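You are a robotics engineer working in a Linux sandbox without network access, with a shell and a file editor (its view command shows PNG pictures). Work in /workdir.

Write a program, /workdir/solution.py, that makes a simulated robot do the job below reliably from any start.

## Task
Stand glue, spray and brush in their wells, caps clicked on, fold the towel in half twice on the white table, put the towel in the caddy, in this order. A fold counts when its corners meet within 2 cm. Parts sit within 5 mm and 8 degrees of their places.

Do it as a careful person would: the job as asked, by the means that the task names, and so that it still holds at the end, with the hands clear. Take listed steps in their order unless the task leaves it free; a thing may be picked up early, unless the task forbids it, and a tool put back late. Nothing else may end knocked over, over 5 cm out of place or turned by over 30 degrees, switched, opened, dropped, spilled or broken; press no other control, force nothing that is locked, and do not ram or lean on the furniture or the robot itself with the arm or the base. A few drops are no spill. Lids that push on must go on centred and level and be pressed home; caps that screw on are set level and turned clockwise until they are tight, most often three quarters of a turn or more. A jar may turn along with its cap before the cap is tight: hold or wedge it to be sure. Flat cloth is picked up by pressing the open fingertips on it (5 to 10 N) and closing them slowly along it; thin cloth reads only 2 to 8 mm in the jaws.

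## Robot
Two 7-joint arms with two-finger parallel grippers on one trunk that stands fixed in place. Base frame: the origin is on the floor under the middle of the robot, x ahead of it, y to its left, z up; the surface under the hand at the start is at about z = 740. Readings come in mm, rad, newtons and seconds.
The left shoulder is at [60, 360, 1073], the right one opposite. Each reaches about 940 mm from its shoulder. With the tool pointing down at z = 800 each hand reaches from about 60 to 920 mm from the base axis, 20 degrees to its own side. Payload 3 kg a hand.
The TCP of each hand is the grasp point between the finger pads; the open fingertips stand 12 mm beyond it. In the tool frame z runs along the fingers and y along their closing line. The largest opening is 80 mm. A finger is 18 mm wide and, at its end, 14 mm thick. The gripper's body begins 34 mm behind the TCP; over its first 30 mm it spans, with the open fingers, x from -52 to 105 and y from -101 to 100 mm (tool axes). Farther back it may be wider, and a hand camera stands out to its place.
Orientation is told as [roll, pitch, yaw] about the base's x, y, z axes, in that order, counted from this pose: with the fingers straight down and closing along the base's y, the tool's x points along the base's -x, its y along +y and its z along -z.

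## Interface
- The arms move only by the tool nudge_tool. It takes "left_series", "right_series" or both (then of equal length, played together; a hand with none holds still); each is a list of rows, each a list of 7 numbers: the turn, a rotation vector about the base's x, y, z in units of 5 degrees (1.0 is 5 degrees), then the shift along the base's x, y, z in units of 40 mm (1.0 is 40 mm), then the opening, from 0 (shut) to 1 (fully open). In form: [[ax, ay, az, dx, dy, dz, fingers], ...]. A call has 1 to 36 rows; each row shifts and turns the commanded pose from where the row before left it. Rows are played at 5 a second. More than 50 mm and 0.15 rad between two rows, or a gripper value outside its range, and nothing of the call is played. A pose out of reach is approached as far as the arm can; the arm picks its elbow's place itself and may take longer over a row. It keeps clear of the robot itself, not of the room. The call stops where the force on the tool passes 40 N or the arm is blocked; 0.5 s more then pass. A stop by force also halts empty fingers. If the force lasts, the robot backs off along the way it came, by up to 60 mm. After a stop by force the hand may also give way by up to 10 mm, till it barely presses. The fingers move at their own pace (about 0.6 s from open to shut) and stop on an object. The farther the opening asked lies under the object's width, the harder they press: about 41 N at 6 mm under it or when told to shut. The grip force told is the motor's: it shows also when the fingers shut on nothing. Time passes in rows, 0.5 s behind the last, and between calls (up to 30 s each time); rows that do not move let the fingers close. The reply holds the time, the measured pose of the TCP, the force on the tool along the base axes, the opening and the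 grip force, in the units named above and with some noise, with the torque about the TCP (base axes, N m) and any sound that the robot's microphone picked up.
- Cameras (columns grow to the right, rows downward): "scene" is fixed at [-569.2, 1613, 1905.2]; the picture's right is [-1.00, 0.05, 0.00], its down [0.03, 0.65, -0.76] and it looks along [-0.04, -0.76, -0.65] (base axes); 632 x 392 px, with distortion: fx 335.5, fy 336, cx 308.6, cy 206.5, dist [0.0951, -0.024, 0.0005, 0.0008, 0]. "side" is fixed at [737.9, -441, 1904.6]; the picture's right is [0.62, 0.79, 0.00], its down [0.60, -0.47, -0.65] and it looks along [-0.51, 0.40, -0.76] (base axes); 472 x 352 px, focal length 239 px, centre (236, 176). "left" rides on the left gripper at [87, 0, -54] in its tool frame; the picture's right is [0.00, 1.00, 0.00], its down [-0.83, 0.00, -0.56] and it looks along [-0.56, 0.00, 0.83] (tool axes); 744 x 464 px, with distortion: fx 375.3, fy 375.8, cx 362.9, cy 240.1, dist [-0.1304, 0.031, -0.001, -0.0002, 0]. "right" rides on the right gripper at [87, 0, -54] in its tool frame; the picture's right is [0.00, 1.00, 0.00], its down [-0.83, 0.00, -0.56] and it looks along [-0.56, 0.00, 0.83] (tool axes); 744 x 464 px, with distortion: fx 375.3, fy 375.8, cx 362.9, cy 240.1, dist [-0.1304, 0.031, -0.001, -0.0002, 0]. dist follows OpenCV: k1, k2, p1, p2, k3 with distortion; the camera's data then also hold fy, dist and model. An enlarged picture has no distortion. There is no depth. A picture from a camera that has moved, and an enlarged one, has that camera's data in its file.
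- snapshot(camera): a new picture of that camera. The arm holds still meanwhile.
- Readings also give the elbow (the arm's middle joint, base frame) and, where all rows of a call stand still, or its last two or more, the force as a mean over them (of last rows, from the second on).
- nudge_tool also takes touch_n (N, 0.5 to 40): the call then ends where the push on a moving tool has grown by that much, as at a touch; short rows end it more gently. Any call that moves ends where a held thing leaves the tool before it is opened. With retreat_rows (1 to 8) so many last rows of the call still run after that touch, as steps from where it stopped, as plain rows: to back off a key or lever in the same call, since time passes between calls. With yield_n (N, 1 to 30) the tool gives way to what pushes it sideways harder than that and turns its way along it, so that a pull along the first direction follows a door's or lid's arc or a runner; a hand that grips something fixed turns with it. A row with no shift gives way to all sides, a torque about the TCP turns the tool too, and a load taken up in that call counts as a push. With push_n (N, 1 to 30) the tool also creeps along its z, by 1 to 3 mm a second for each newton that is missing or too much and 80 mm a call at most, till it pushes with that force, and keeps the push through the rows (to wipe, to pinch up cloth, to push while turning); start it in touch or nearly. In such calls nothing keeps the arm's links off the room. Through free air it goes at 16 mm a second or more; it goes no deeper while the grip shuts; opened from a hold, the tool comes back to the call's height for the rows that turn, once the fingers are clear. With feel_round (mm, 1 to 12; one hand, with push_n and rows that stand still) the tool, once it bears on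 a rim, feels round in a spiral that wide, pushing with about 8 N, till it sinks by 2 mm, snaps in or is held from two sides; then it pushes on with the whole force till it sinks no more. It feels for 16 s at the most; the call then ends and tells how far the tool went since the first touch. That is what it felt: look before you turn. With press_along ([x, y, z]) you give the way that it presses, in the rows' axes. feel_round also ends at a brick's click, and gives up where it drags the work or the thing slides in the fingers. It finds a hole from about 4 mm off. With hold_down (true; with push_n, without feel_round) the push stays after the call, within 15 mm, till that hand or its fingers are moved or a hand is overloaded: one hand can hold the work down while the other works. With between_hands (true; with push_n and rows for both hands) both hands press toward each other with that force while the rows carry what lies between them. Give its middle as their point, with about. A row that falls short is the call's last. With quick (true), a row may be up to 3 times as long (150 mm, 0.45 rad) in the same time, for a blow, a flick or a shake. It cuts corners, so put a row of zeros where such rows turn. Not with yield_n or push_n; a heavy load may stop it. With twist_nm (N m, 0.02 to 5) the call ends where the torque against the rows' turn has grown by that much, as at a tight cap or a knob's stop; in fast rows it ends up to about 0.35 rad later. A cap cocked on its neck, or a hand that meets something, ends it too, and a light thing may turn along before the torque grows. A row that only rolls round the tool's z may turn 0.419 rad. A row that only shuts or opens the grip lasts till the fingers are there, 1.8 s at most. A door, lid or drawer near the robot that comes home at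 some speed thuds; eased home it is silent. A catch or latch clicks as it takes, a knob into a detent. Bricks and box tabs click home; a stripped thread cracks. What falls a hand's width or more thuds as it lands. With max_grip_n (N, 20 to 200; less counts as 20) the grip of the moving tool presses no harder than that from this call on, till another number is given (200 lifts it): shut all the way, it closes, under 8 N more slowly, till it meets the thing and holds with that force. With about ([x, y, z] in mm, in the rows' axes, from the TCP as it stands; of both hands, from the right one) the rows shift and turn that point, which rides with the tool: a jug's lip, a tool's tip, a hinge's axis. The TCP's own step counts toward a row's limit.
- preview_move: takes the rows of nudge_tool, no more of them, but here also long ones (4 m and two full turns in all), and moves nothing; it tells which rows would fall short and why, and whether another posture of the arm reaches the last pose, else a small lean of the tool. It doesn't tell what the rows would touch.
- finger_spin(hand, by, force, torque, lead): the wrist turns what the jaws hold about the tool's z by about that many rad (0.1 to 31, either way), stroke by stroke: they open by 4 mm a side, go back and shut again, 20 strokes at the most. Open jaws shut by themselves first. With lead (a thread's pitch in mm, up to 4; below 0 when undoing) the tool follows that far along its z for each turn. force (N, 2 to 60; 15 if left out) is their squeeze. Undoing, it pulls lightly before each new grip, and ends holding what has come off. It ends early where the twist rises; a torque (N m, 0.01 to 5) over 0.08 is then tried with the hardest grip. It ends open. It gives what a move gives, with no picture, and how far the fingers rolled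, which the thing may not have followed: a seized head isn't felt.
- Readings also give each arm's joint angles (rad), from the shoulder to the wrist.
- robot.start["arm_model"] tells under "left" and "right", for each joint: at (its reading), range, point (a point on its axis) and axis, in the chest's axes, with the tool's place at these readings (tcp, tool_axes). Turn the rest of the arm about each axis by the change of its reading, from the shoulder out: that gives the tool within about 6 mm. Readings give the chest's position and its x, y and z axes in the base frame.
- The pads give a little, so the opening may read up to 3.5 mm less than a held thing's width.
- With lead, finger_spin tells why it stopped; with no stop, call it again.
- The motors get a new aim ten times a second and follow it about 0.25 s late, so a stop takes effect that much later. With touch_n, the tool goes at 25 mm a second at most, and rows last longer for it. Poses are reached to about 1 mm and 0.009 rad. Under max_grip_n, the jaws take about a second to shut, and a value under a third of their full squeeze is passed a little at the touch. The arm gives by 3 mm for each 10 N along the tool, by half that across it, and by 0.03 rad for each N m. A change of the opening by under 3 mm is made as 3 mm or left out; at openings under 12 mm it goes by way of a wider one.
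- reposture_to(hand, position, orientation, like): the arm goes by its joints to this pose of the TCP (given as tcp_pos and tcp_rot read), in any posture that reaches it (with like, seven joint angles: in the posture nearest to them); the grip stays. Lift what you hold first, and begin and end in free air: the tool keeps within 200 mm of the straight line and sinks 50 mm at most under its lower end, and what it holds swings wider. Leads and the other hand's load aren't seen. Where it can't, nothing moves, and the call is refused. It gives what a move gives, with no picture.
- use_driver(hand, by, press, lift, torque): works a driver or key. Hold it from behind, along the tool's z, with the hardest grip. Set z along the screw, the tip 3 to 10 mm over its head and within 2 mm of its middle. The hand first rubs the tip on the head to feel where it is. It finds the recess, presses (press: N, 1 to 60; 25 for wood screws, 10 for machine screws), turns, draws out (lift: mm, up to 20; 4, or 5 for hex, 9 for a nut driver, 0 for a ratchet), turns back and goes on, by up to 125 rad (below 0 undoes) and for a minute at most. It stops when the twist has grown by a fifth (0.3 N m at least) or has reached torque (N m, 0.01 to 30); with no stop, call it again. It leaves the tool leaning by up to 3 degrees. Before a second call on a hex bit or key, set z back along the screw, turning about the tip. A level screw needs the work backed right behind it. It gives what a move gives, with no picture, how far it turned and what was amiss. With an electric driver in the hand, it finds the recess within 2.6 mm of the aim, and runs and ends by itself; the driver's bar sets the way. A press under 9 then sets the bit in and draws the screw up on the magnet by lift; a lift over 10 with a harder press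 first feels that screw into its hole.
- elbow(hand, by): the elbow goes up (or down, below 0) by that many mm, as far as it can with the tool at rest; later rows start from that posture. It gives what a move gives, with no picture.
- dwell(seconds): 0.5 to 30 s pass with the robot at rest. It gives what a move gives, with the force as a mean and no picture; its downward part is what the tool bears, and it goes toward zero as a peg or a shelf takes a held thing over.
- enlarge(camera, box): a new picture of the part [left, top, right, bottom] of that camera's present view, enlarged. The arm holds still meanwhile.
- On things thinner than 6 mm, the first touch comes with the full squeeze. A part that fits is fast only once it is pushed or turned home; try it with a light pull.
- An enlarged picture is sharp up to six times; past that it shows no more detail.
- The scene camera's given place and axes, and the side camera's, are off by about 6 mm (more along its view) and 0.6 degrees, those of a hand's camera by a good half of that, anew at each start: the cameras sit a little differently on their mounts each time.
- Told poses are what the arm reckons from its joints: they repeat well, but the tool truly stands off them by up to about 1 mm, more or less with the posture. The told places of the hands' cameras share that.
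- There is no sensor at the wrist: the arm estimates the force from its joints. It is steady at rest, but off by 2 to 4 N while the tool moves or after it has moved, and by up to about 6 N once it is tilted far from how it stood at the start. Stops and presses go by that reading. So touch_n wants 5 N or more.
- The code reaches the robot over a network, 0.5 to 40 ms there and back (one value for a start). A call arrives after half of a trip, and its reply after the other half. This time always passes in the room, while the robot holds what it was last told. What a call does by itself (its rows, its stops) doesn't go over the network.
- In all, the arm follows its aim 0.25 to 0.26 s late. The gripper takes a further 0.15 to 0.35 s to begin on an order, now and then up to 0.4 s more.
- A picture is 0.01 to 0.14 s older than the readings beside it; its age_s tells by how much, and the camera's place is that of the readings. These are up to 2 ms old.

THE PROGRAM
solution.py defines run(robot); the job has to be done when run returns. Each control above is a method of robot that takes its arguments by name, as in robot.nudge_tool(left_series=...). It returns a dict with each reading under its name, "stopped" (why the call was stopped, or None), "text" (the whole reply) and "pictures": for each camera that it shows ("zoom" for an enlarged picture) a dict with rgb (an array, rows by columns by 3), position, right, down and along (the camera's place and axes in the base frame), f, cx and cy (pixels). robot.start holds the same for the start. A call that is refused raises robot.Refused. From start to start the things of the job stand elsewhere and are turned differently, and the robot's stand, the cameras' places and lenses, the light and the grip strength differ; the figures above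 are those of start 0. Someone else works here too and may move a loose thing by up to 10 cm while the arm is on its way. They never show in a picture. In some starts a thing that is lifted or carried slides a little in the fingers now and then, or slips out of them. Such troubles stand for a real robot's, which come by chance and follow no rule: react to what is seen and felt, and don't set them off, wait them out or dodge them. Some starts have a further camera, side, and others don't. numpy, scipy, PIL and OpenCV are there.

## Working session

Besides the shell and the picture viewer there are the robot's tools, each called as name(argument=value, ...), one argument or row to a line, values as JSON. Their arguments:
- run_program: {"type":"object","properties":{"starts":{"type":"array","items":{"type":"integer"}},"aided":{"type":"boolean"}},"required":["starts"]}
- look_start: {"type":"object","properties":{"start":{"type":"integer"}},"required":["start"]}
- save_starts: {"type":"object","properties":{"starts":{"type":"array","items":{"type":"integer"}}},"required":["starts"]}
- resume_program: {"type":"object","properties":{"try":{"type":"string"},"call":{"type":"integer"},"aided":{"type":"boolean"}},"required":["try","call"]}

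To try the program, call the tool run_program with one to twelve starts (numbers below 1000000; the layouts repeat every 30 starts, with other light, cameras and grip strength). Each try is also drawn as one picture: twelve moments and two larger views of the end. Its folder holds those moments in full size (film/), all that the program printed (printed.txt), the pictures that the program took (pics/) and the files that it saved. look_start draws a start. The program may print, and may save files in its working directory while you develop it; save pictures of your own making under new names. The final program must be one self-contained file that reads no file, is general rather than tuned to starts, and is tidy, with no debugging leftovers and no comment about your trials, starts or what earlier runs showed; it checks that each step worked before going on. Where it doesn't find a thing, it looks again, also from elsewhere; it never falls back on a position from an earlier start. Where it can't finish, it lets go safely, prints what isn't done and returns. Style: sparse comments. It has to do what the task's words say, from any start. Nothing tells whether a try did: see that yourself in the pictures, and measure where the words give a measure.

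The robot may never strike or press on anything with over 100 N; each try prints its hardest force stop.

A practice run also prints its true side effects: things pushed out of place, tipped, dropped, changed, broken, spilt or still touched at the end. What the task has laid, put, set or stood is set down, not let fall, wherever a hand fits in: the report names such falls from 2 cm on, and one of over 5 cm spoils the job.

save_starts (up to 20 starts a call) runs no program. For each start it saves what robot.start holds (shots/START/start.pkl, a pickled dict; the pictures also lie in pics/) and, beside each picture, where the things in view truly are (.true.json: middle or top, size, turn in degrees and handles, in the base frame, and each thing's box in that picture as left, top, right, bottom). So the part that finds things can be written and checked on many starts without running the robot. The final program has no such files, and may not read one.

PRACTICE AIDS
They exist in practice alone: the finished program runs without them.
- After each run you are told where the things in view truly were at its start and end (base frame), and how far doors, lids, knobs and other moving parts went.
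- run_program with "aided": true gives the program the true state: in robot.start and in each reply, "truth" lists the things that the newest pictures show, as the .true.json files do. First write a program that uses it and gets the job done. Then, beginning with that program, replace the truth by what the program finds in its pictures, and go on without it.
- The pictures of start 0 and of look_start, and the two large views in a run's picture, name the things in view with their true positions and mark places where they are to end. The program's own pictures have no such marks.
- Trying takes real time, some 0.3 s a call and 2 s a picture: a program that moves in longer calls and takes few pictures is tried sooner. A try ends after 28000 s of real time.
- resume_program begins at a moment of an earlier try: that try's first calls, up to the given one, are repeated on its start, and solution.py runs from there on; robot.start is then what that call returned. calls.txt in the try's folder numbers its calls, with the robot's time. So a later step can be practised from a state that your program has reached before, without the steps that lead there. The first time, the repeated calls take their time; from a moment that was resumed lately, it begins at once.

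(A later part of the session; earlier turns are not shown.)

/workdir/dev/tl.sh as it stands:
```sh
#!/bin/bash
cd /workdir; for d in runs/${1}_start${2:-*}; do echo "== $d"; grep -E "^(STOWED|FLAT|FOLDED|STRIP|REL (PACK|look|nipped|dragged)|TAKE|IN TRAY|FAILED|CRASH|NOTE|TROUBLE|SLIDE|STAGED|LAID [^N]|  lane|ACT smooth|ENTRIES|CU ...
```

```bash
cd /workdir && for s in 50 51 52 53; do W=140 bash dev/tl.sh 113 $s | grep -v "^  lane"; done; cat dev/sl.sh
```

```text
== runs/113_start50
NOTE felt 1.8
STOWED at call 182 196.0
CURL [np.float64(-0.7), np.float64(-6.8)] shear 6 True
FLAT at call 228 287.0
STRIP top-bottom [[1, 3, 1], [6, 7, 5]]
FOLDED 1 at call 247 True True [159. 319.] 0.502 [4. 5. 3. 3.]
TAKE right [[15, 5, 6], [16, 4, 1], [15, 4, 2], [15, 3, 1]] [44.1, 4.2] [0, 0]
TAKE left [[9, 14, 6], [10, 14, 1], [2, 25, 2], [2, 25, 1]] [3.8, 4.2] [10, 0]
TAKE up [[6, 19, 6], [7, 18, 1], [4, 19, 2], [4, 18, 1]] [3.8, 4.2] [-1, 0]
REL PACKET spread 10 / 12 [[-7, 0, 3], [2, -4, 10], [3, 0, 1], [-2, 0, 3]] [29.6, 30.0]
NOTE straightened right [-0.   0.1  0.3  2.3  0.5  0.7 -1.7]
FOLDED 2 at call 277 True True [159. 163.] 0.257 [4. 4. 6. 4.]
NOTE straightened left [ 0.2 -0.4  0.   2.7 -0.   0.9 -1.4]
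STATE [495. -67. -44.] local [-52. 350.] 132
REL look spread 10 / 12 [[-7, 0, 3], [2, -4, 10], [3, 0, 1], [-2, 0, 3]] [80.2, 80.2]
ENTRIES [(625, [-215.0, 45.0], (90, 0, -12)), (845, [-250.0, -55.0], (90, 0, -12)), (2210, [-208.0, -218.0], (90, 0, -12)), (2588, [45.0, -2
SLIDE left 23 23 [-120.    0.    0.] [48.  0.  0.]
STATE [637. 246. 123.] local [-213.   46.] -60
REL look spread 10 / 12 [[6, 0, 3], [-2, 4, 10], [-4, 0, 1], [2, 0, 3]] [80.2, 80.2]
STAGED at call 305
REL nipped spread 10 / 12 [[7, 0, 3], [-2, 4, 10], [-3, 0, 1], [2, -2, 3]] [3.0, 80.2]
REL dragged spread 10 / 12 [[0, 4, 7], [-4, -6, 14], [4, -2, 5], [0, 2, 6]] [3.0, 80.2]
STATE [416. 264. 224.] local [ 8. 15.] 40
REL look spread 9 / 12 [[-1, 5, 7], [-4, -4, 14], [3, -3, 5], [1, 3, 6]] [80.2, 80.2]
IN TRAY [160. 161.] 0.245 [25.  9.  3.  3.] 437.1
== runs/113_start51
STOWED at call 178 190.8
NOTE straightened left [ 0.3 -0.3  0.   2.5 -0.   0.9 -1. ]
CURL [np.float64(-10.6), np.float64(-2.1)] shear 10 False
FLAT at call 226 288.2
STRIP top-bottom [[-1, -1, 1], [2, 4, 2]]
FOLDED 1 at call 245 True True [159. 320.] 0.504 [5. 4. 4. 5.]
TAKE right [[16, 0, 4], [17, 0, 1], [20, 4, 6], [20, 4, 5]] [43.6, 3.8] [1, -2]
TAKE left [[-6, 28, 4], [2, 16, 1], [2, 26, 6], [1, 26, 4]] [3.3, 3.8] [9, -2]
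TAKE up [[-10, 32, 4], [0, 18, 1], [5, 22, 6], [4, 22, 4]] [3.1, 3.8] [-1, -2]
TAKE left [[-3, 26, 3], [2, 21, 1], [12, 15, 5], [9, 16, 4]] [12.6, 3.8] [13, -1]
TAKE up [[-4, 27, 3], [2, 21, 1], [12, 15, 6], [10, 16, 4]] [12.4, 3.8] [-1, -1]
TAKE left [[-4, 29, 4], [4, 19, 1], [8, 20, 6], [7, 19, 4]] [5.2, 3.8] [15, -2]
TAKE up [[-8, 35, 3], [3, 20, 1], [8, 21, 6], [7, 20, 4]] [3.4, 3.8] [0, -2]
REL PACKET spread 44 / 44 [[-2, 1, 2], [-4, -1, 6], [32, 23, 4], [2, -1, 1]] [29.8, 30.1]
FOLDED 2 at call 292 True False [165. 178.] 0.269 [22.  6.  6. 25.]
NOTE straightened left [ 0.2 -0.4 -0.   2.7 -0.   0.9 -1.4]
ACT smooth
CURL [np.float64(-8.0), np.float64(0.5)] shear 0 False
FLAT at call 390 587.8
STRIP top-bottom [[-1, -5, 3], [4, -4, 0]]
FOLDED 1 at call 409 True True [160. 320.] 0.503 [ 6. 10.  5.  3.]
TAKE right [[15, 1, 3], [14, 1, 3], [17, 4, 4], [17, 4, 1]] [43.8, 5.0] [0, -2]
TAKE left [[7, 13, 3], [7, 13, 3], [2, 28, 4], [1, 27, 1]] [3.1, 5.0] [10, -1]
TAKE up [[3, 17, 3], [4, 16, 3], [2, 24, 4], [1, 23, 1]] [3.1, 5.0] [-1, -1]
TAKE left [[3, 16, 3], [4, 16, 3], [3, 21, 5], [3, 20, 1]] [8.1, 5.0] [14, -2]
TAKE up [[3, 17, 3], [4, 16, 3], [3, 20, 4], [3, 20, 1]] [6.8, 5.0] [0, -1]
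REL PACKET spread 18 / 19 [[-6, -2, 6], [6, 3, 1], [8, 2, 5], [-6, -10, 7]] [29.5, 29.7]
FOLDED 2 at call 447 True True [162. 166.] 0.26 [ 9.  4.  8. 11.]
NOTE straightened left [ 0.2 -0.4  0.   2.7  0.   0.9 -1.4]
STATE [ 488. -172.  -49.] local [268. 244.] 77
REL look spread 18 / 19 [[-6, -2, 6], [6, 3, 1], [8, 2, 5], [-6, -10, 7]] [80.0, 80.0]
ENTRIES [(570, [215.0, 45.0], (-90, 0, -12)), (1045, [250.0, -55.0], (-90, 0, -12)), (2251, [208.0, -218.0], (-90, 12, -12)), (2367, [-215.0
SLIDE right 23 23 [-30.   0.   0.] [133.   0.   0.]
STATE [355. -12. 113.] local [217.  41.] -121
REL look spread 18 / 19 [[6, 0, 6], [-6, -2, 1], [-7, 0, 5], [10, 6, 6]] [80.0, 80.0]
STAGED at call 475
REL nipped spread 20 / 20 [[6, -4, 6], [-6, -6, 1], [-10, 4, 5], [10, 4, 7]] [3.1, 80.0]
REL dragged spread 26 / 26 [[-6, -6, 13], [-8, 6, 7], [16, 8, 9], [6, -14, 12]] [3.1, 80.0]
NOTE straightened left [ 0.2 -0.   0.1  2.5  0.3  0.7 -1.4]
STATE [448. 184. 365.] local [4. 1.] 131
REL look spread 24 / 24 [[-6, -7, 12], [-6, 7, 7], [8, 9, 10], [6, -14, 12]] [80.0, 80.0]
IN TRAY [163. 167.] 0.256 [ 9. 20. 15.  7.] 748.5
== runs/113_start52
STOWED at call 176 180.3
CURL [np.float64(-0.9), np.float64(-14.4)] shear -1 True
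FLAT at call 241 306.1
STRIP top-bottom [[-1, -3, 1], [2, -2, 2]]
FOLDED 1 at call 260 True True [159. 320.] 0.502 [5. 7. 3. 3.]
TAKE right [[19, 6, 3], [18, 6, 2], [16, 2, 2], [16, 3, 1]] [43.7, 4.2] [2, 0]
TAKE left [[12, 18, 5], [10, 17, 3], [-5, 36, 2], [-1, 28, 1]] [3.9, 4.2] [11, -1]
TAKE up [[6, 23, 5], [5, 23, 4], [-14, 41, 1], [-3, 23, 1]] [4.2, 4.2] [1, -2]
REL PACKET spread 29 / 29 [[-2, -2, 6], [-2, 0, 3], [22, 16, 1], [2, 0, 7]] [29.9, 30.4]
FOLDED 2 at call 288 True False [165. 170.] 0.264 [ 7.  8.  9. 15.]
NOTE straightened right [ 0.3  0.7  0.   1.4 -0.   1.1 -1.2]
ACT smooth
ACT smooth
CURL [np.float64(-1.3), np.float64(-4.5)] shear 3 True
FLAT at call 417 627.1
STRIP top-bottom [[3, 1, 6], [8, 5, 10]]
FOLDED 1 at call 436 True True [159. 318.] 0.501 [6. 6. 3. 2.]
TAKE right [[17, 7, 16], [18, 6, 6], [15, 2, 12], [15, 2, 6]] [43.9, 4.4] [2, 1]
TAKE left [[9, 21, 16], [10, 19, 6], [2, 21, 12], [1, 22, 5]] [4.2, 4.4] [11, 0]
TAKE up [[7, 26, 16], [8, 23, 6], [4, 17, 13], [3, 17, 6]] [3.9, 4.4] [-1, -2]
REL PACKET spread 10 / 23 [[4, 4, 1], [-5, 0, 1], [-4, 0, 9], [5, -2, 22]] [29.9, 30.2]
FOLDED 2 at call 466 True True [160. 162.] 0.257 [5. 2. 5. 5.]
NOTE straightened left [ 0.2 -0.4 -0.   2.7 -0.   0.9 -1.4]
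NOTE straightened right [-0.3 -0.3 -0.   2.6 -0.   0.8 -1.9]
STATE [493. -28. -45.] local [-286.   85.] -129
REL look spread 10 / 23 [[4, 4, 1], [-5, 0, 1], [-4, 0, 9], [5, -2, 22]] [80.1, 79.8]
ENTRIES [(245, [-250.0, -55.0], (90, 0, -12)), (1382, [-208.0, -218.0], (90, 0, -12)), (2603, [215.0, 45.0], (-78, 0, -12)), (5184, [250.0, 
SLIDE right 23 23 [-60.   0.   0.] [69.  0.  0.]
STATE [636.  -4.  84.] local [-248.  -54.] -1
REL look spread 9 / 23 [[-6, 2, 1], [2, -2, 1], [2, -3, 9], [-2, 6, 22]] [80.1, 79.8]
STAGED at call 497
REL nipped spread 12 / 24 [[-6, 2, 1], [4, -2, 1], [2, -2, 10], [-2, 8, 22]] [4.4, 79.8]
REL dragged spread 14 / 25 [[-3, -4, 5], [5, 0, 5], [3, 0, 16], [-6, 8, 26]] [4.2, 79.8]
STATE [588. 251. 121.] local [ 1. 20.] 37
REL look spread 13 / 24 [[-4, -2, 5], [6, 0, 5], [4, 0, 15], [-6, 7, 25]] [80.1, 79.8]
IN TRAY [159. 165.] 0.25 [ 6.  4.  2. 17.] 783.4
== runs/113_start53
NOTE slid [ 3. 10.  2.] 6
TROUBLE the left hand was stopped on its way: stopped in row 6 (left hand): the held thing left the tool; the commanded pose is now the meas
STOWED at call 202 199.9
NOTE straightened left [ 0.  -0.5 -0.   2.7 -0.   0.9 -1.3]
ACT smooth
CURL [np.float64(-1.3), np.float64(-6.5)] shear 7 False
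FLAT at call 255 306.7
STRIP top-bottom [[2, 2, 2], [6, 6, 3]]
NOTE straightened right [ 0.2  0.  -0.1  2.3 -0.   0.8 -1.4]
FOLDED 1 at call 276 True True [160. 318.] 0.502 [6. 7. 3. 2.]
TAKE right [[16, 3, 4], [16, 2, 1], [15, 3, 7], [15, 3, 5]] [43.4, 5.9] [3, 0]
TAKE left [[5, 18, 4], [5, 18, 1], [1, 24, 8], [2, 24, 5]] [4.2, 5.9] [15, 0]
TAKE up [[3, 24, 4], [4, 22, 1], [3, 20, 7], [3, 20, 5]] [3.9, 5.9] [1, 0]
REL PACKET spread 6 / 7 [[-4, 0, 4], [2, -3, 6], [2, 0, 1], [-2, 2, 2]] [30.0, 30.0]
FOLDED 2 at call 305 True True [159. 162.] 0.255 [3. 3. 6. 4.]
STATE [492. -40. -42.] local [-138.  340.] 155
REL look spread 6 / 7 [[-4, 0, 4], [2, -3, 6], [2, 0, 1], [-2, 2, 2]] [79.8, 79.5]
ENTRIES [(532, [-215.0, 45.0], (90, 0, -12)), (540, [-250.0, -55.0], (90, 0, -12)), (1445, [-208.0, -218.0], (90, 0, -12)), (2274, [215.0, 4
SLIDE left 23 23 [-120.    0.    0.] [25.  0.  0.]
STATE [653. 221. 103.] local [-214.   44.] -60
REL look spread 7 / 7 [[3, -2, 4], [0, 4, 6], [-2, 2, 1], [0, -2, 2]] [79.8, 79.5]
STAGED at call 332
REL nipped spread 7 / 7 [[4, -2, 4], [0, 4, 6], [-2, 2, 1], [0, -2, 2]] [3.9, 79.5]
REL dragged spread 7 / 9 [[0, 3, 8], [-6, -1, 11], [0, -2, 5], [2, 1, 6]] [3.9, 79.5]
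STATE [447. 314. 202.] local [10. 16.] 39
REL look spread 7 / 8 [[0, 4, 8], [-6, -2, 11], [0, -2, 5], [0, 2, 6]] [79.5, 79.5]
IN TRAY [159. 161.] 0.24 [32.  3.  4.  2.] 456.1
#!/bin/bash
cd /workdir; for d in runs/${1}_start${2:-*}; do echo "== $d"; python3 - $d/log.txt <<'PY' | sed 's/array//; s/the commanded.*//' | cut -c1-${W:-150}
import sys,re
pend=[]
for l in open(sys.argv[1]):
    l=l.rstrip()
    if l.startswith('#'): continue
    if re.match(r'  (found|hollow|agree)',l): pend.append(l.strip()); continue
    if l.startswith('==='): name=l[4:].strip(); continue
    if re.search('plan|draw out|pressed|TROUBLE',l) and pend:
        mine=[p for p in pend if re.match(r'\w+ %s (?!cap)'%name,p)]
        print('  '+name+': '+' | '.join(re.sub(r'\w+ %s '%name,lambda m:m[0][0]+' ',p) for p in mine[-5:]).replace('  ',' ').replace('array','')); pend=[]
    if re.search('TROUBLE|NOTE|plan|TRUE|CRASH|STOWED',l): print(l.split('| caddy')[0])
PY
done
```

```bash
cd /workdir; ls; wc -l src/*.py; tail -30 log.txt; nproc
```

```text
dev
pics
runs
shots
solution.py
src
start0
view
   271 src/a_base.py
   179 src/b_view.py
   353 src/c_things.py
   126 src/d_bench.py
   415 src/e_stow.py
   403 src/f_towel.py
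   123 src/g_fold.py
   177 src/h_carry.py
    42 src/i_run.py
  2089 total
2tail: cannot open 'log.txt' for reading: No such file or directory
```

```bash
cd /workdir; cat src/a_base.py src/b_view.py
```

```text
"""Stow glue, spray and brush in the caddy, fold the towel twice and lay it in the tray."""
import functools
import itertools
import math
import re

import cv2
import numpy as np
from scipy import ndimage
from scipy.optimize import least_squares
from scipy.spatial import cKDTree
from scipy.spatial.transform import Rotation

HANDS = ("left", "right")
SIDE = {"left": 1.0, "right": -1.0}
OTHER = {"left": "right", "right": "left"}
DOWN = np.diag([-1.0, 1.0, -1.0])
UP = np.array([0.0, 0.0, 1.0])
TABLE = 740.0
TIP = 12.0
FULL = 80.0
LENS = np.array([87.0, 0.0, -54.0])


class Failed(Exception):
    """A step that could not be brought about."""


# ---------------------------------------------------------------- geometry

def vec(*v):
    return np.array(v, float)


def norm(v):
    return float(np.linalg.norm(v))


def unit(v):
    return np.asarray(v, float) / max(norm(v), 1e-9)


def at(p, z):
    return vec(p[0], p[1], z)


def heading(v):
    return math.degrees(math.atan2(v[1], v[0]))


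def toward(degrees):
    return vec(math.cos(math.radians(degrees)), math.sin(math.radians(degrees)), 0)


def wrap(degrees, period=360.0):
    return (degrees + period / 2) % period - period / 2


def turn(axis, degrees):
    return Rotation.from_rotvec(unit(axis) * degrees, degrees=True).as_matrix()


def tool(yaw=0.0, tilt=0.0, roll=0.0):
    """Tool axes; a positive tilt swings the fingers toward the camera's side."""
    return Rotation.from_euler("xyz", [roll, tilt, yaw], degrees=True).as_matrix() @ DOWN


def twist(a, b):
    return Rotation.from_matrix(b @ a.T).as_rotvec()


def spun(rotvec):
    return Rotation.from_rotvec(rotvec).as_matrix()


def shoulder(h):
    return vec(60, 360 * SIDE[h], 1073)


def angles(h, p, axes):
    """Yaw, tilt and roll of a tool, the yaw counted within the range of that hand's wrist."""
    roll, tilt, yaw = Rotation.from_matrix(axes @ DOWN).as_euler("xyz", degrees=True)
    middle = heading(p - shoulder(h)) - 45 * SIDE[h]
    return vec(middle + wrap(yaw - middle), tilt, roll)


def stretch(h, p, axes):
    """How far the wrist has to be from the shoulder for this pose."""
    flange = p - 210 * axes[:, 2] - shoulder(h)
    along = flange @ axes[:, 2]
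    return math.hypot(norm(flange - along * axes[:, 2]) - 88, along)


def within_reach(h, p, axes, wrist=155):
    middle = heading(p - shoulder(h)) - 45 * SIDE[h]
    return 218 < stretch(h, p, axes) < 692 and abs(angles(h, p, axes)[0] - middle) < wrist


def sweep(h, start, end, count=None):
    """Poses that lead from one pose to another the way round that the wrist allows."""
    a, b = angles(h, *start), angles(h, *end)
    count = count or max(1, math.ceil(max(abs(b - a)) / 40))
    return [(start[0] + f * (end[0] - start[0]), tool(*(a + f * (b - a)))) for f in np.linspace(0, 1, count + 1)[1:]]


def climb(score, start, steps, rounds):
    """Pattern search for the best score; the steps are halved after each round."""
    best, top = vec(*start), score(vec(*start))
    for moves in (np.diag(steps) / 2 ** k for k in range(rounds)):
        for _ in range(12):
            value, trial = max(((score(best + m), best + m) for m in (*moves, *-moves)), key=lambda t: t[0])
            if value <= top:
                break
            top, best = value, trial
    return best, top


# ---------------------------------------------------------------- motion

class Rig:
    """Absolute, straight moves on top of the robot's relative rows."""

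    def __init__(self, robot):
        self.robot = robot
        self.read = robot.start
        self.aim, self.clicks = {}, 0
        self.jaw = {h: min(FULL, self.width(h)) for h in HANDS}
        self.cameras = {}
        for h in HANDS:
            self.sync(h)

    def pos(self, h):
        return vec(*self.read[h + "_tcp_pos"])

    def axes(self, h):
        return Rotation.from_euler("xyz", self.read[h + "_tcp_rot"]).as_matrix() @ DOWN

    def pose(self, h):
        return self.pos(h), self.axes(h)

    def width(self, h):
        return float(self.read[h + "_gripper_width"])

    def force(self, h):
        return vec(*self.read[h + "_wrist_force"])

    def joints(self, h):
        return vec(*self.read[h + "_joint angles"])

    def sync(self, h):
        self.aim[h] = self.pose(h)

    def call(self, name, **args):
        reply = getattr(self.robot, name)(**args)
        if "left_tcp_pos" in reply:
            self.read = reply
        self.clicks += len(re.findall("heard:.*(?:snap|click)", reply["text"]))
        return reply

    def rows(self, legs, speed, spin):
        """Rows for legs of the form {hand: (position, axes, opening)}; None keeps a value."""
        hands = [h for h in HANDS if any(h in leg for leg in legs)]
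        state = {h: (*self.aim[h], self.jaw[h]) for h in hands}
        rows = {h: [] for h in hands}
        for leg in legs:
            count, goal = leg.get("rows", 1), {}
            for h in hands:
                wish = (*leg.get(h, ()), None, None, None)
                goal[h] = tuple(old if new is None else new for old, new in zip(state[h], wish))
                count = max(count, math.ceil(norm(goal[h][0] - state[h][0]) * 5 / leg.get("speed", speed) - 1e-6),
                            math.ceil(norm(twist(state[h][1], goal[h][1])) / spin - 1e-6))
            for h in hands:
                step = [*np.degrees(twist(state[h][1], goal[h][1])) / (5 * count),
                        *(goal[h][0] - state[h][0]) / (40 * count)]
                jaws = np.linspace(state[h][2], goal[h][2], count + 1)[1:] if leg.get("slow") else [goal[h][2]] * count
                rows[h] += [[*map(float, step), float(np.clip(j / FULL, 0, 1))] for j in jaws]
            state = goal
        return rows

    def play(self, legs, speed=230.0, spin=0.145, **options):
        """Runs the legs; returns why they were stopped, or None."""
        rows = self.rows(legs, speed, spin)
        total = len(next(iter(rows.values())))
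        size = math.ceil(total / math.ceil(total / 36))
        for first in range(0, total, size):
            part = {h: r[first:first + size] for h, r in rows.items()}
            reply = self.call("nudge_tool", **{h + "_series": r for h, r in part.items()}, **options)
            stop = reply["stopped"] or ("out of reach" if "hand out of reach" in reply["text"] else None)
            last = re.search(r"stopped in row (\d+)", reply["text"])
            for h, r in part.items():
                p, axes = self.aim[h]
                for row in r:
                    p = p + 40 * vec(*row[3:6])
                    axes = Rotation.from_rotvec(5 * vec(*row[:3]), degrees=True).as_matrix() @ axes
                self.aim[h] = (p, axes)
                self.jaw[h] = FULL * r[min(int(last[1]) if last else 36, len(r)) - 1][6]
                astray = norm(p - self.pos(h)) > 8 + 0.5 * norm(self.force(h))
                if astray and not stop and "push_n" not in options: log('NOTE desync', h, (p - self.pos(h)).round())  #D
                if stop or astray or "push_n" in options:
                    self.sync(h)
            if stop:
                return stop
        return None

    def move(self, h, p=None, axes=None, jaw=None, **options):
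        return self.play([{h: (p, axes, jaw)}], **options)

    def shift(self, h, by, **options):
        return self.move(h, self.aim[h][0] + by, **options)

    def grip(self, h, jaw, **options):
        self.play([{h: (None, None, jaw)}], **options)
        return self.width(h)

    def wait(self, seconds):
        self.call("dwell", seconds=seconds)

    def can(self, legs, stride=1e4):
        """Whether the arms could play the legs; short strides tell it more surely."""
        rows = self.rows(legs, 5 * stride, stride / 300)
        try:
            return "every row is in reach" in self.call("preview_move", **{h + "_series": r for h, r in rows.items()})["text"]
        except self.robot.Refused:
            return False

    def reaches(self, h, poses):
        return self.can([{h: pose} for pose in poses])

    def route(self, h, start, end, height):
        """Up to a height, across and down."""
        over = [(at(p, max(p[2], height)), axes) for p, axes in (start, end)]
        poses = [over[0], *sweep(h, *over), end]
        return [b for a, b in zip([start, *poses], poses) if norm(a[0] - b[0]) + norm(twist(a[1], b[1])) > 1e-4] or [end]

    def straighten(self, h):
        """Brings an empty arm's elbow back on top once the shoulder has wandered round."""
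        if abs(self.joints(h)[2]) > 1.1:
            self.move(h, at(self.aim[h][0], max(self.aim[h][0][2], 960)))
            p, axes = self.aim[h]
            swing, yaw = np.radians([-heading(p - shoulder(h)), angles(h, p, axes)[0]]) * SIDE[h]
            try:
                self.call("reposture_to", hand=h, position=self.read[h + "_tcp_pos"], orientation=self.read[h + "_tcp_rot"],
                          like=[float(swing), 0.3, 0, 2.2, 0, 0.9, float(swing + yaw)])
            except self.robot.Refused as refusal:
                log('NOTE reposture refused', refusal)  #D
                self.call("elbow", hand=h, by=150)
            log('NOTE straightened', h, self.joints(h).round(1))  #D
            self.sync(h)

    def travel(self, h, p, axes, jaw=None, height=910.0, **options):
        legs = [{h: pose} for pose in self.route(h, self.aim[h], (p, axes), height)]
        legs[min(1, len(legs) - 1)][h] += (jaw,)
        stop = self.play(legs, **options)
        if stop:
            self.shift(h, 30 * UP, speed=60)
            raise Failed(f"the {h} hand was stopped on its way: {stop}")

    def glide(self, poses):
        """Legs that take the hands to their poses together, each in a straight line."""
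        return [dict(zip(poses, step)) for step in zip(*(sweep(h, self.aim[h], poses[h], 4) for h in poses))]

    def park(self, h):
        self.straighten(h)
        self.travel(h, vec(330, 560 * SIDE[h], 1020), tool(), FULL)

    def look(self, h):
        self.wait(0.5)
        view = View(self.call("snapshot", camera=h)["pictures"][h])
        if h not in self.cameras:
            self.cameras[h] = Camera(view, *self.pose(h))
        return self.cameras[h].placed(view, *self.pose(h), self.width(h))


# ---------------------------------------------------------------- pictures

class View:
    """A picture with its camera model."""

    def __init__(self, picture):
        self.rgb = np.ascontiguousarray(picture["rgb"][..., :3], dtype=np.uint8)
        self.eye = vec(*picture["position"])
        self.axes = Rotation.from_matrix(np.array([picture[k] for k in ("right", "down", "along")]).T).as_matrix()
        self.lens = np.array([[picture["f"], 0, picture["cx"]], [0, picture.get("fy", picture["f"]), picture["cy"]], [0, 0, 1]])
        self.dist = vec(*picture.get("dist", [0] * 5))
        self.open = np.ones(self.rgb.shape[:2], bool)
        self.image = balanced(self.rgb)
        self.tones = tones(self.image)

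    def project(self, points):
        q = (np.asarray(points, float) - self.eye) @ self.axes
        depth = np.maximum(q[..., 2], 1e-3)
        x, y = np.clip(q[..., 0] / depth, -2, 2), np.clip(q[..., 1] / depth, -2, 2)
        k1, k2, p1, p2, k3 = self.dist
        r = x * x + y * y
        gain = 1 + r * (k1 + r * (k2 + r * k3))
        u = x * gain + 2 * p1 * x * y + p2 * (r + 2 * x * x)
        v = y * gain + p1 * (r + 2 * y * y) + 2 * p2 * x * y
        return np.stack([self.lens[0, 0] * u + self.lens[0, 2], self.lens[1, 1] * v + self.lens[1, 2]], -1)

    def rays(self, pixels):
        pixels = np.asarray(pixels, float).reshape(-1, 1, 2)
        flat = cv2.undistortPointsIter(pixels, self.lens, self.dist, None, None, (cv2.TERM_CRITERIA_COUNT, 20, 0))
        return np.c_[flat.reshape(-1, 2), np.ones(len(flat))] @ self.axes.T

    def on_level(self, pixels, z):
        rays = self.rays(pixels)
        return self.eye + rays * ((z - self.eye[2]) / rays[:, 2:])

    def sample(self, image, points, outside=0):
        uv = self.project(points).astype(np.float32)
        return cv2.remap(image, uv[..., 0], uv[..., 1], cv2.INTER_LINEAR, borderValue=outside)

    def edges(self, pixels, normals, reach, hidden=None, rising=False):
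        """The sharpest edge near each pixel along its normal, and whether there is one."""
        steps = np.arange(-reach - 2, reach + 2.01, 0.25)
        grid = (pixels[:, None] + normals[:, None] * steps[:, None]).astype(np.float32)
        profile = cv2.remap(np.sqrt(self.image), grid[..., 0], grid[..., 1], cv2.INTER_CUBIC)
        slope = 4 * ndimage.gaussian_filter1d(profile, 3, axis=1, order=1)[:, 8:-8]
        sharp = slope.sum(2) / 3 ** 0.5 if rising else np.linalg.norm(slope, axis=2)
        best = sharp.argmax(1)
        clear = (self.open if hidden is None else self.open & ~hidden).astype(np.uint8)
        seen = cv2.remap(clear, grid[..., 0], grid[..., 1], cv2.INTER_NEAREST).all(1)
        found = seen & (best > 0) & (best < sharp.shape[1] - 1) & (sharp.max(1) > 0.025)
        return pixels + normals * steps[8:-8][best][:, None], found, seen


class Camera:
    """A hand camera, whose true seat on the gripper is found from the outline of the open pads."""

    PADS = np.array([(6.7, s * (40 + d), 11.4, 0, -1) for s in (-1, 1) for d in (2, 3.5, 5, 6.5, 8)]
                    + [(x, s * 40, z, -s, 0) for s in (-1, 1)
                       for x, z in ((-4.4, 11.4), (-5.6, 10.9), (-6.5, 10.2), (-7.1, 9.2), (-7.6, 8.1))])
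    SPREAD = vec(2.2, 2.2, 4.2, 0.005, 0.005, 0.005)

    def __init__(self, view, p, axes):
        self.told = (view.eye - p) @ axes, axes.T @ view.axes
        self.error, self.pads, self.tuned = np.zeros(6), None, False

    def seat(self, view, error, p=np.zeros(3), axes=np.eye(3)):
        """Moves the view to where the camera is with that error, which counts in likely spreads."""
        (eye, own), error = self.told, error * self.SPREAD
        view.eye, view.axes = p + axes @ (eye + own @ error[:3]), axes @ own @ spun(error[3:])
        return view

    def misfit(self, view, error, edges, found):
        return np.sum((self.seat(view, error).project(self.PADS[:, :3]) - edges) * self.PADS[:, 3:], 1)[found]

    def calibrate(self, view):
        light, normals = np.log(view.image.max(2) + 0.05), self.PADS[:, 3:]

        def pads(q):
            return self.seat(view, q).project(self.PADS[:, :3])

        def contrast(q):
            inner, outer = (ndimage.map_coordinates(light, (pads(q) + d * normals).T[::-1], order=1) for d in (-5, 5))
            return np.minimum(outer - inner, 0.5).sum() - 0.5 * np.sum(inner > -0.7) - 0.05 * q @ q

        q = max((0.8 * vec(*q, 0, 0, 0) for q in itertools.product(range(-5, 6), repeat=3)), key=contrast)
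        for reach in (8, 4):
            seen = view.edges(pads(q), normals, reach, rising=True)[:2]
            q = least_squares(lambda z: np.r_[2 * np.arcsinh(self.misfit(view, z, *seen)), z], q).x
        if np.sum(abs(self.misfit(view, q, *seen)) < 0.8) >= 18:
            self.error, self.pads = q, seen

    def tune(self, views, caddy):
        """Fits the seat and the empty caddy's pose together to pictures from different sides."""
        guesses, z = [caddy.snapped(view)[0] for view in views], np.r_[self.error, caddy.pose]

        def misfit(z):
            parts = [3 * self.misfit(views[0], z[:6], *self.pads)] if self.pads else []
            for view, (normals, edges, found, _) in zip(views, seen):
                self.seat(view, z[:6], *view.tool)
                parts.append(np.sum((view.project(Caddy(z[6:]).points(view)) - edges) * normals, 1)[found])
            return np.concatenate(parts)

        for reach in (5, 3, 2):
            seen = [guess.observe(view, reach, None) for guess, view in zip(guesses, views)]
            z = least_squares(lambda z: np.r_[misfit(z), 2 * z[:6]], z, loss="soft_l1", f_scale=0.2 * reach).x
            good, guesses = abs(misfit(z)) < 1.3, [Caddy(z[6:])] * len(views)
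        log('  tune', good.sum(), len(good), (z[:6] * self.SPREAD * (1, 1, 1, 57, 57, 57)).round(2), z[6:].round(1))  #D
        if good.sum() > max(150 * len(views), 0.8 * len(good)):
            self.error, self.tuned = z[:6], True
        for view in views:
            self.seat(view, self.error, *view.tool)

    def placed(self, view, p, axes, opening):
        """The view from where the camera truly is, with the fingers masked."""
        if opening > FULL - 1 and not (self.pads or self.tuned):
            self.calibrate(view)
        view.tool = p, axes
        self.seat(view, self.error, p, axes)
        half = max(opening / 2 - 2.5, 0)
        (left, v), (right, _) = view.project(p + np.array([[11, -half, 13], [11, half, 13]]) @ axes.T).astype(int)
        view.open[max(v - 4, 0):, :left + 1] = view.open[max(v - 4, 0):, right:] = False
        return view


class Chart:
    """A level grid on the table: rows run along x, columns along y."""

    def __init__(self, low, high, cell):
        self.low, self.cell = vec(*low[:2]), cell
        self.x, self.y = np.meshgrid(np.arange(low[0], high[0], cell), np.arange(low[1], high[1], cell), indexing="ij")

    def points(self, z):
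        return np.dstack([self.x, self.y, np.full(self.x.shape, z)])

    def place(self, contour):
        return self.low + self.cell * np.asarray(contour, float).reshape(-1, 2)[:, ::-1]

    def index(self, places):
        return np.round((np.asarray(places)[..., :2] - self.low) / self.cell).astype(int)


def balanced(rgb):
    """The picture with its bright, dull parts (the table) made neutral grey of level 1."""
    image = rgb.astype(np.float32)
    top, low = image.max(2), image.min(2)
    dull = (top - low < 0.3 * top) & (top < 250)
    if dull.sum() < 500:
        return image / 160
    bright = dull & (top >= np.percentile(top[dull], 55))
    return image / np.median(image[bright], axis=0)


def tones(image):
    """Masks of the colours that matter."""
    r, g, b = np.moveaxis(cv2.GaussianBlur(image, (0, 0), 0.7), -1, 0) + 0.01
    top, low = np.maximum.reduce([r, g, b]), np.minimum.reduce([r, g, b])
    return {
        "blue": (b > 1.45 * r) & (b > 1.2 * g) & (g > 1.1 * r),
        "purple": (r > 1.06 * g) & (b > np.where(top > 0.4, 1.2, 1.35) * g) & (b > 1.08 * r),
        "green": (g > 1.5 * r) & (g > 0.95 * b) | (g > 1.17 * r) & (g > 1.1 * b),
        "red": (r > 1.9 * g) & (r > 1.6 * b) & (g < 1.2 * b),
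        "pink": (r > 1.15 * g) & (g < 1.15 * b),
        "yellow": (g > 1.3 * b) & (g > 0.55 * r) & (g < 1.1 * r),
        "orange": (b < 0.62 * r) & (g < 0.74 * r) & (g - b > 0.05 * r),
        "white": (low > 0.72 * top) & (top > 0.3),
    }


def blobs(mask, least):
    count, labels, stats, _ = cv2.connectedComponentsWithStats(mask.astype(np.uint8), connectivity=4)
    order = sorted(range(1, count), key=lambda k: -stats[k, cv2.CC_STAT_AREA])
    return [labels == k for k in order if stats[k, cv2.CC_STAT_AREA] >= least]


def outline(mask):
    contours, _ = cv2.findContours(mask.astype(np.uint8), cv2.RETR_EXTERNAL, cv2.CHAIN_APPROX_NONE)
    return max(contours, key=len).reshape(-1, 2)
```

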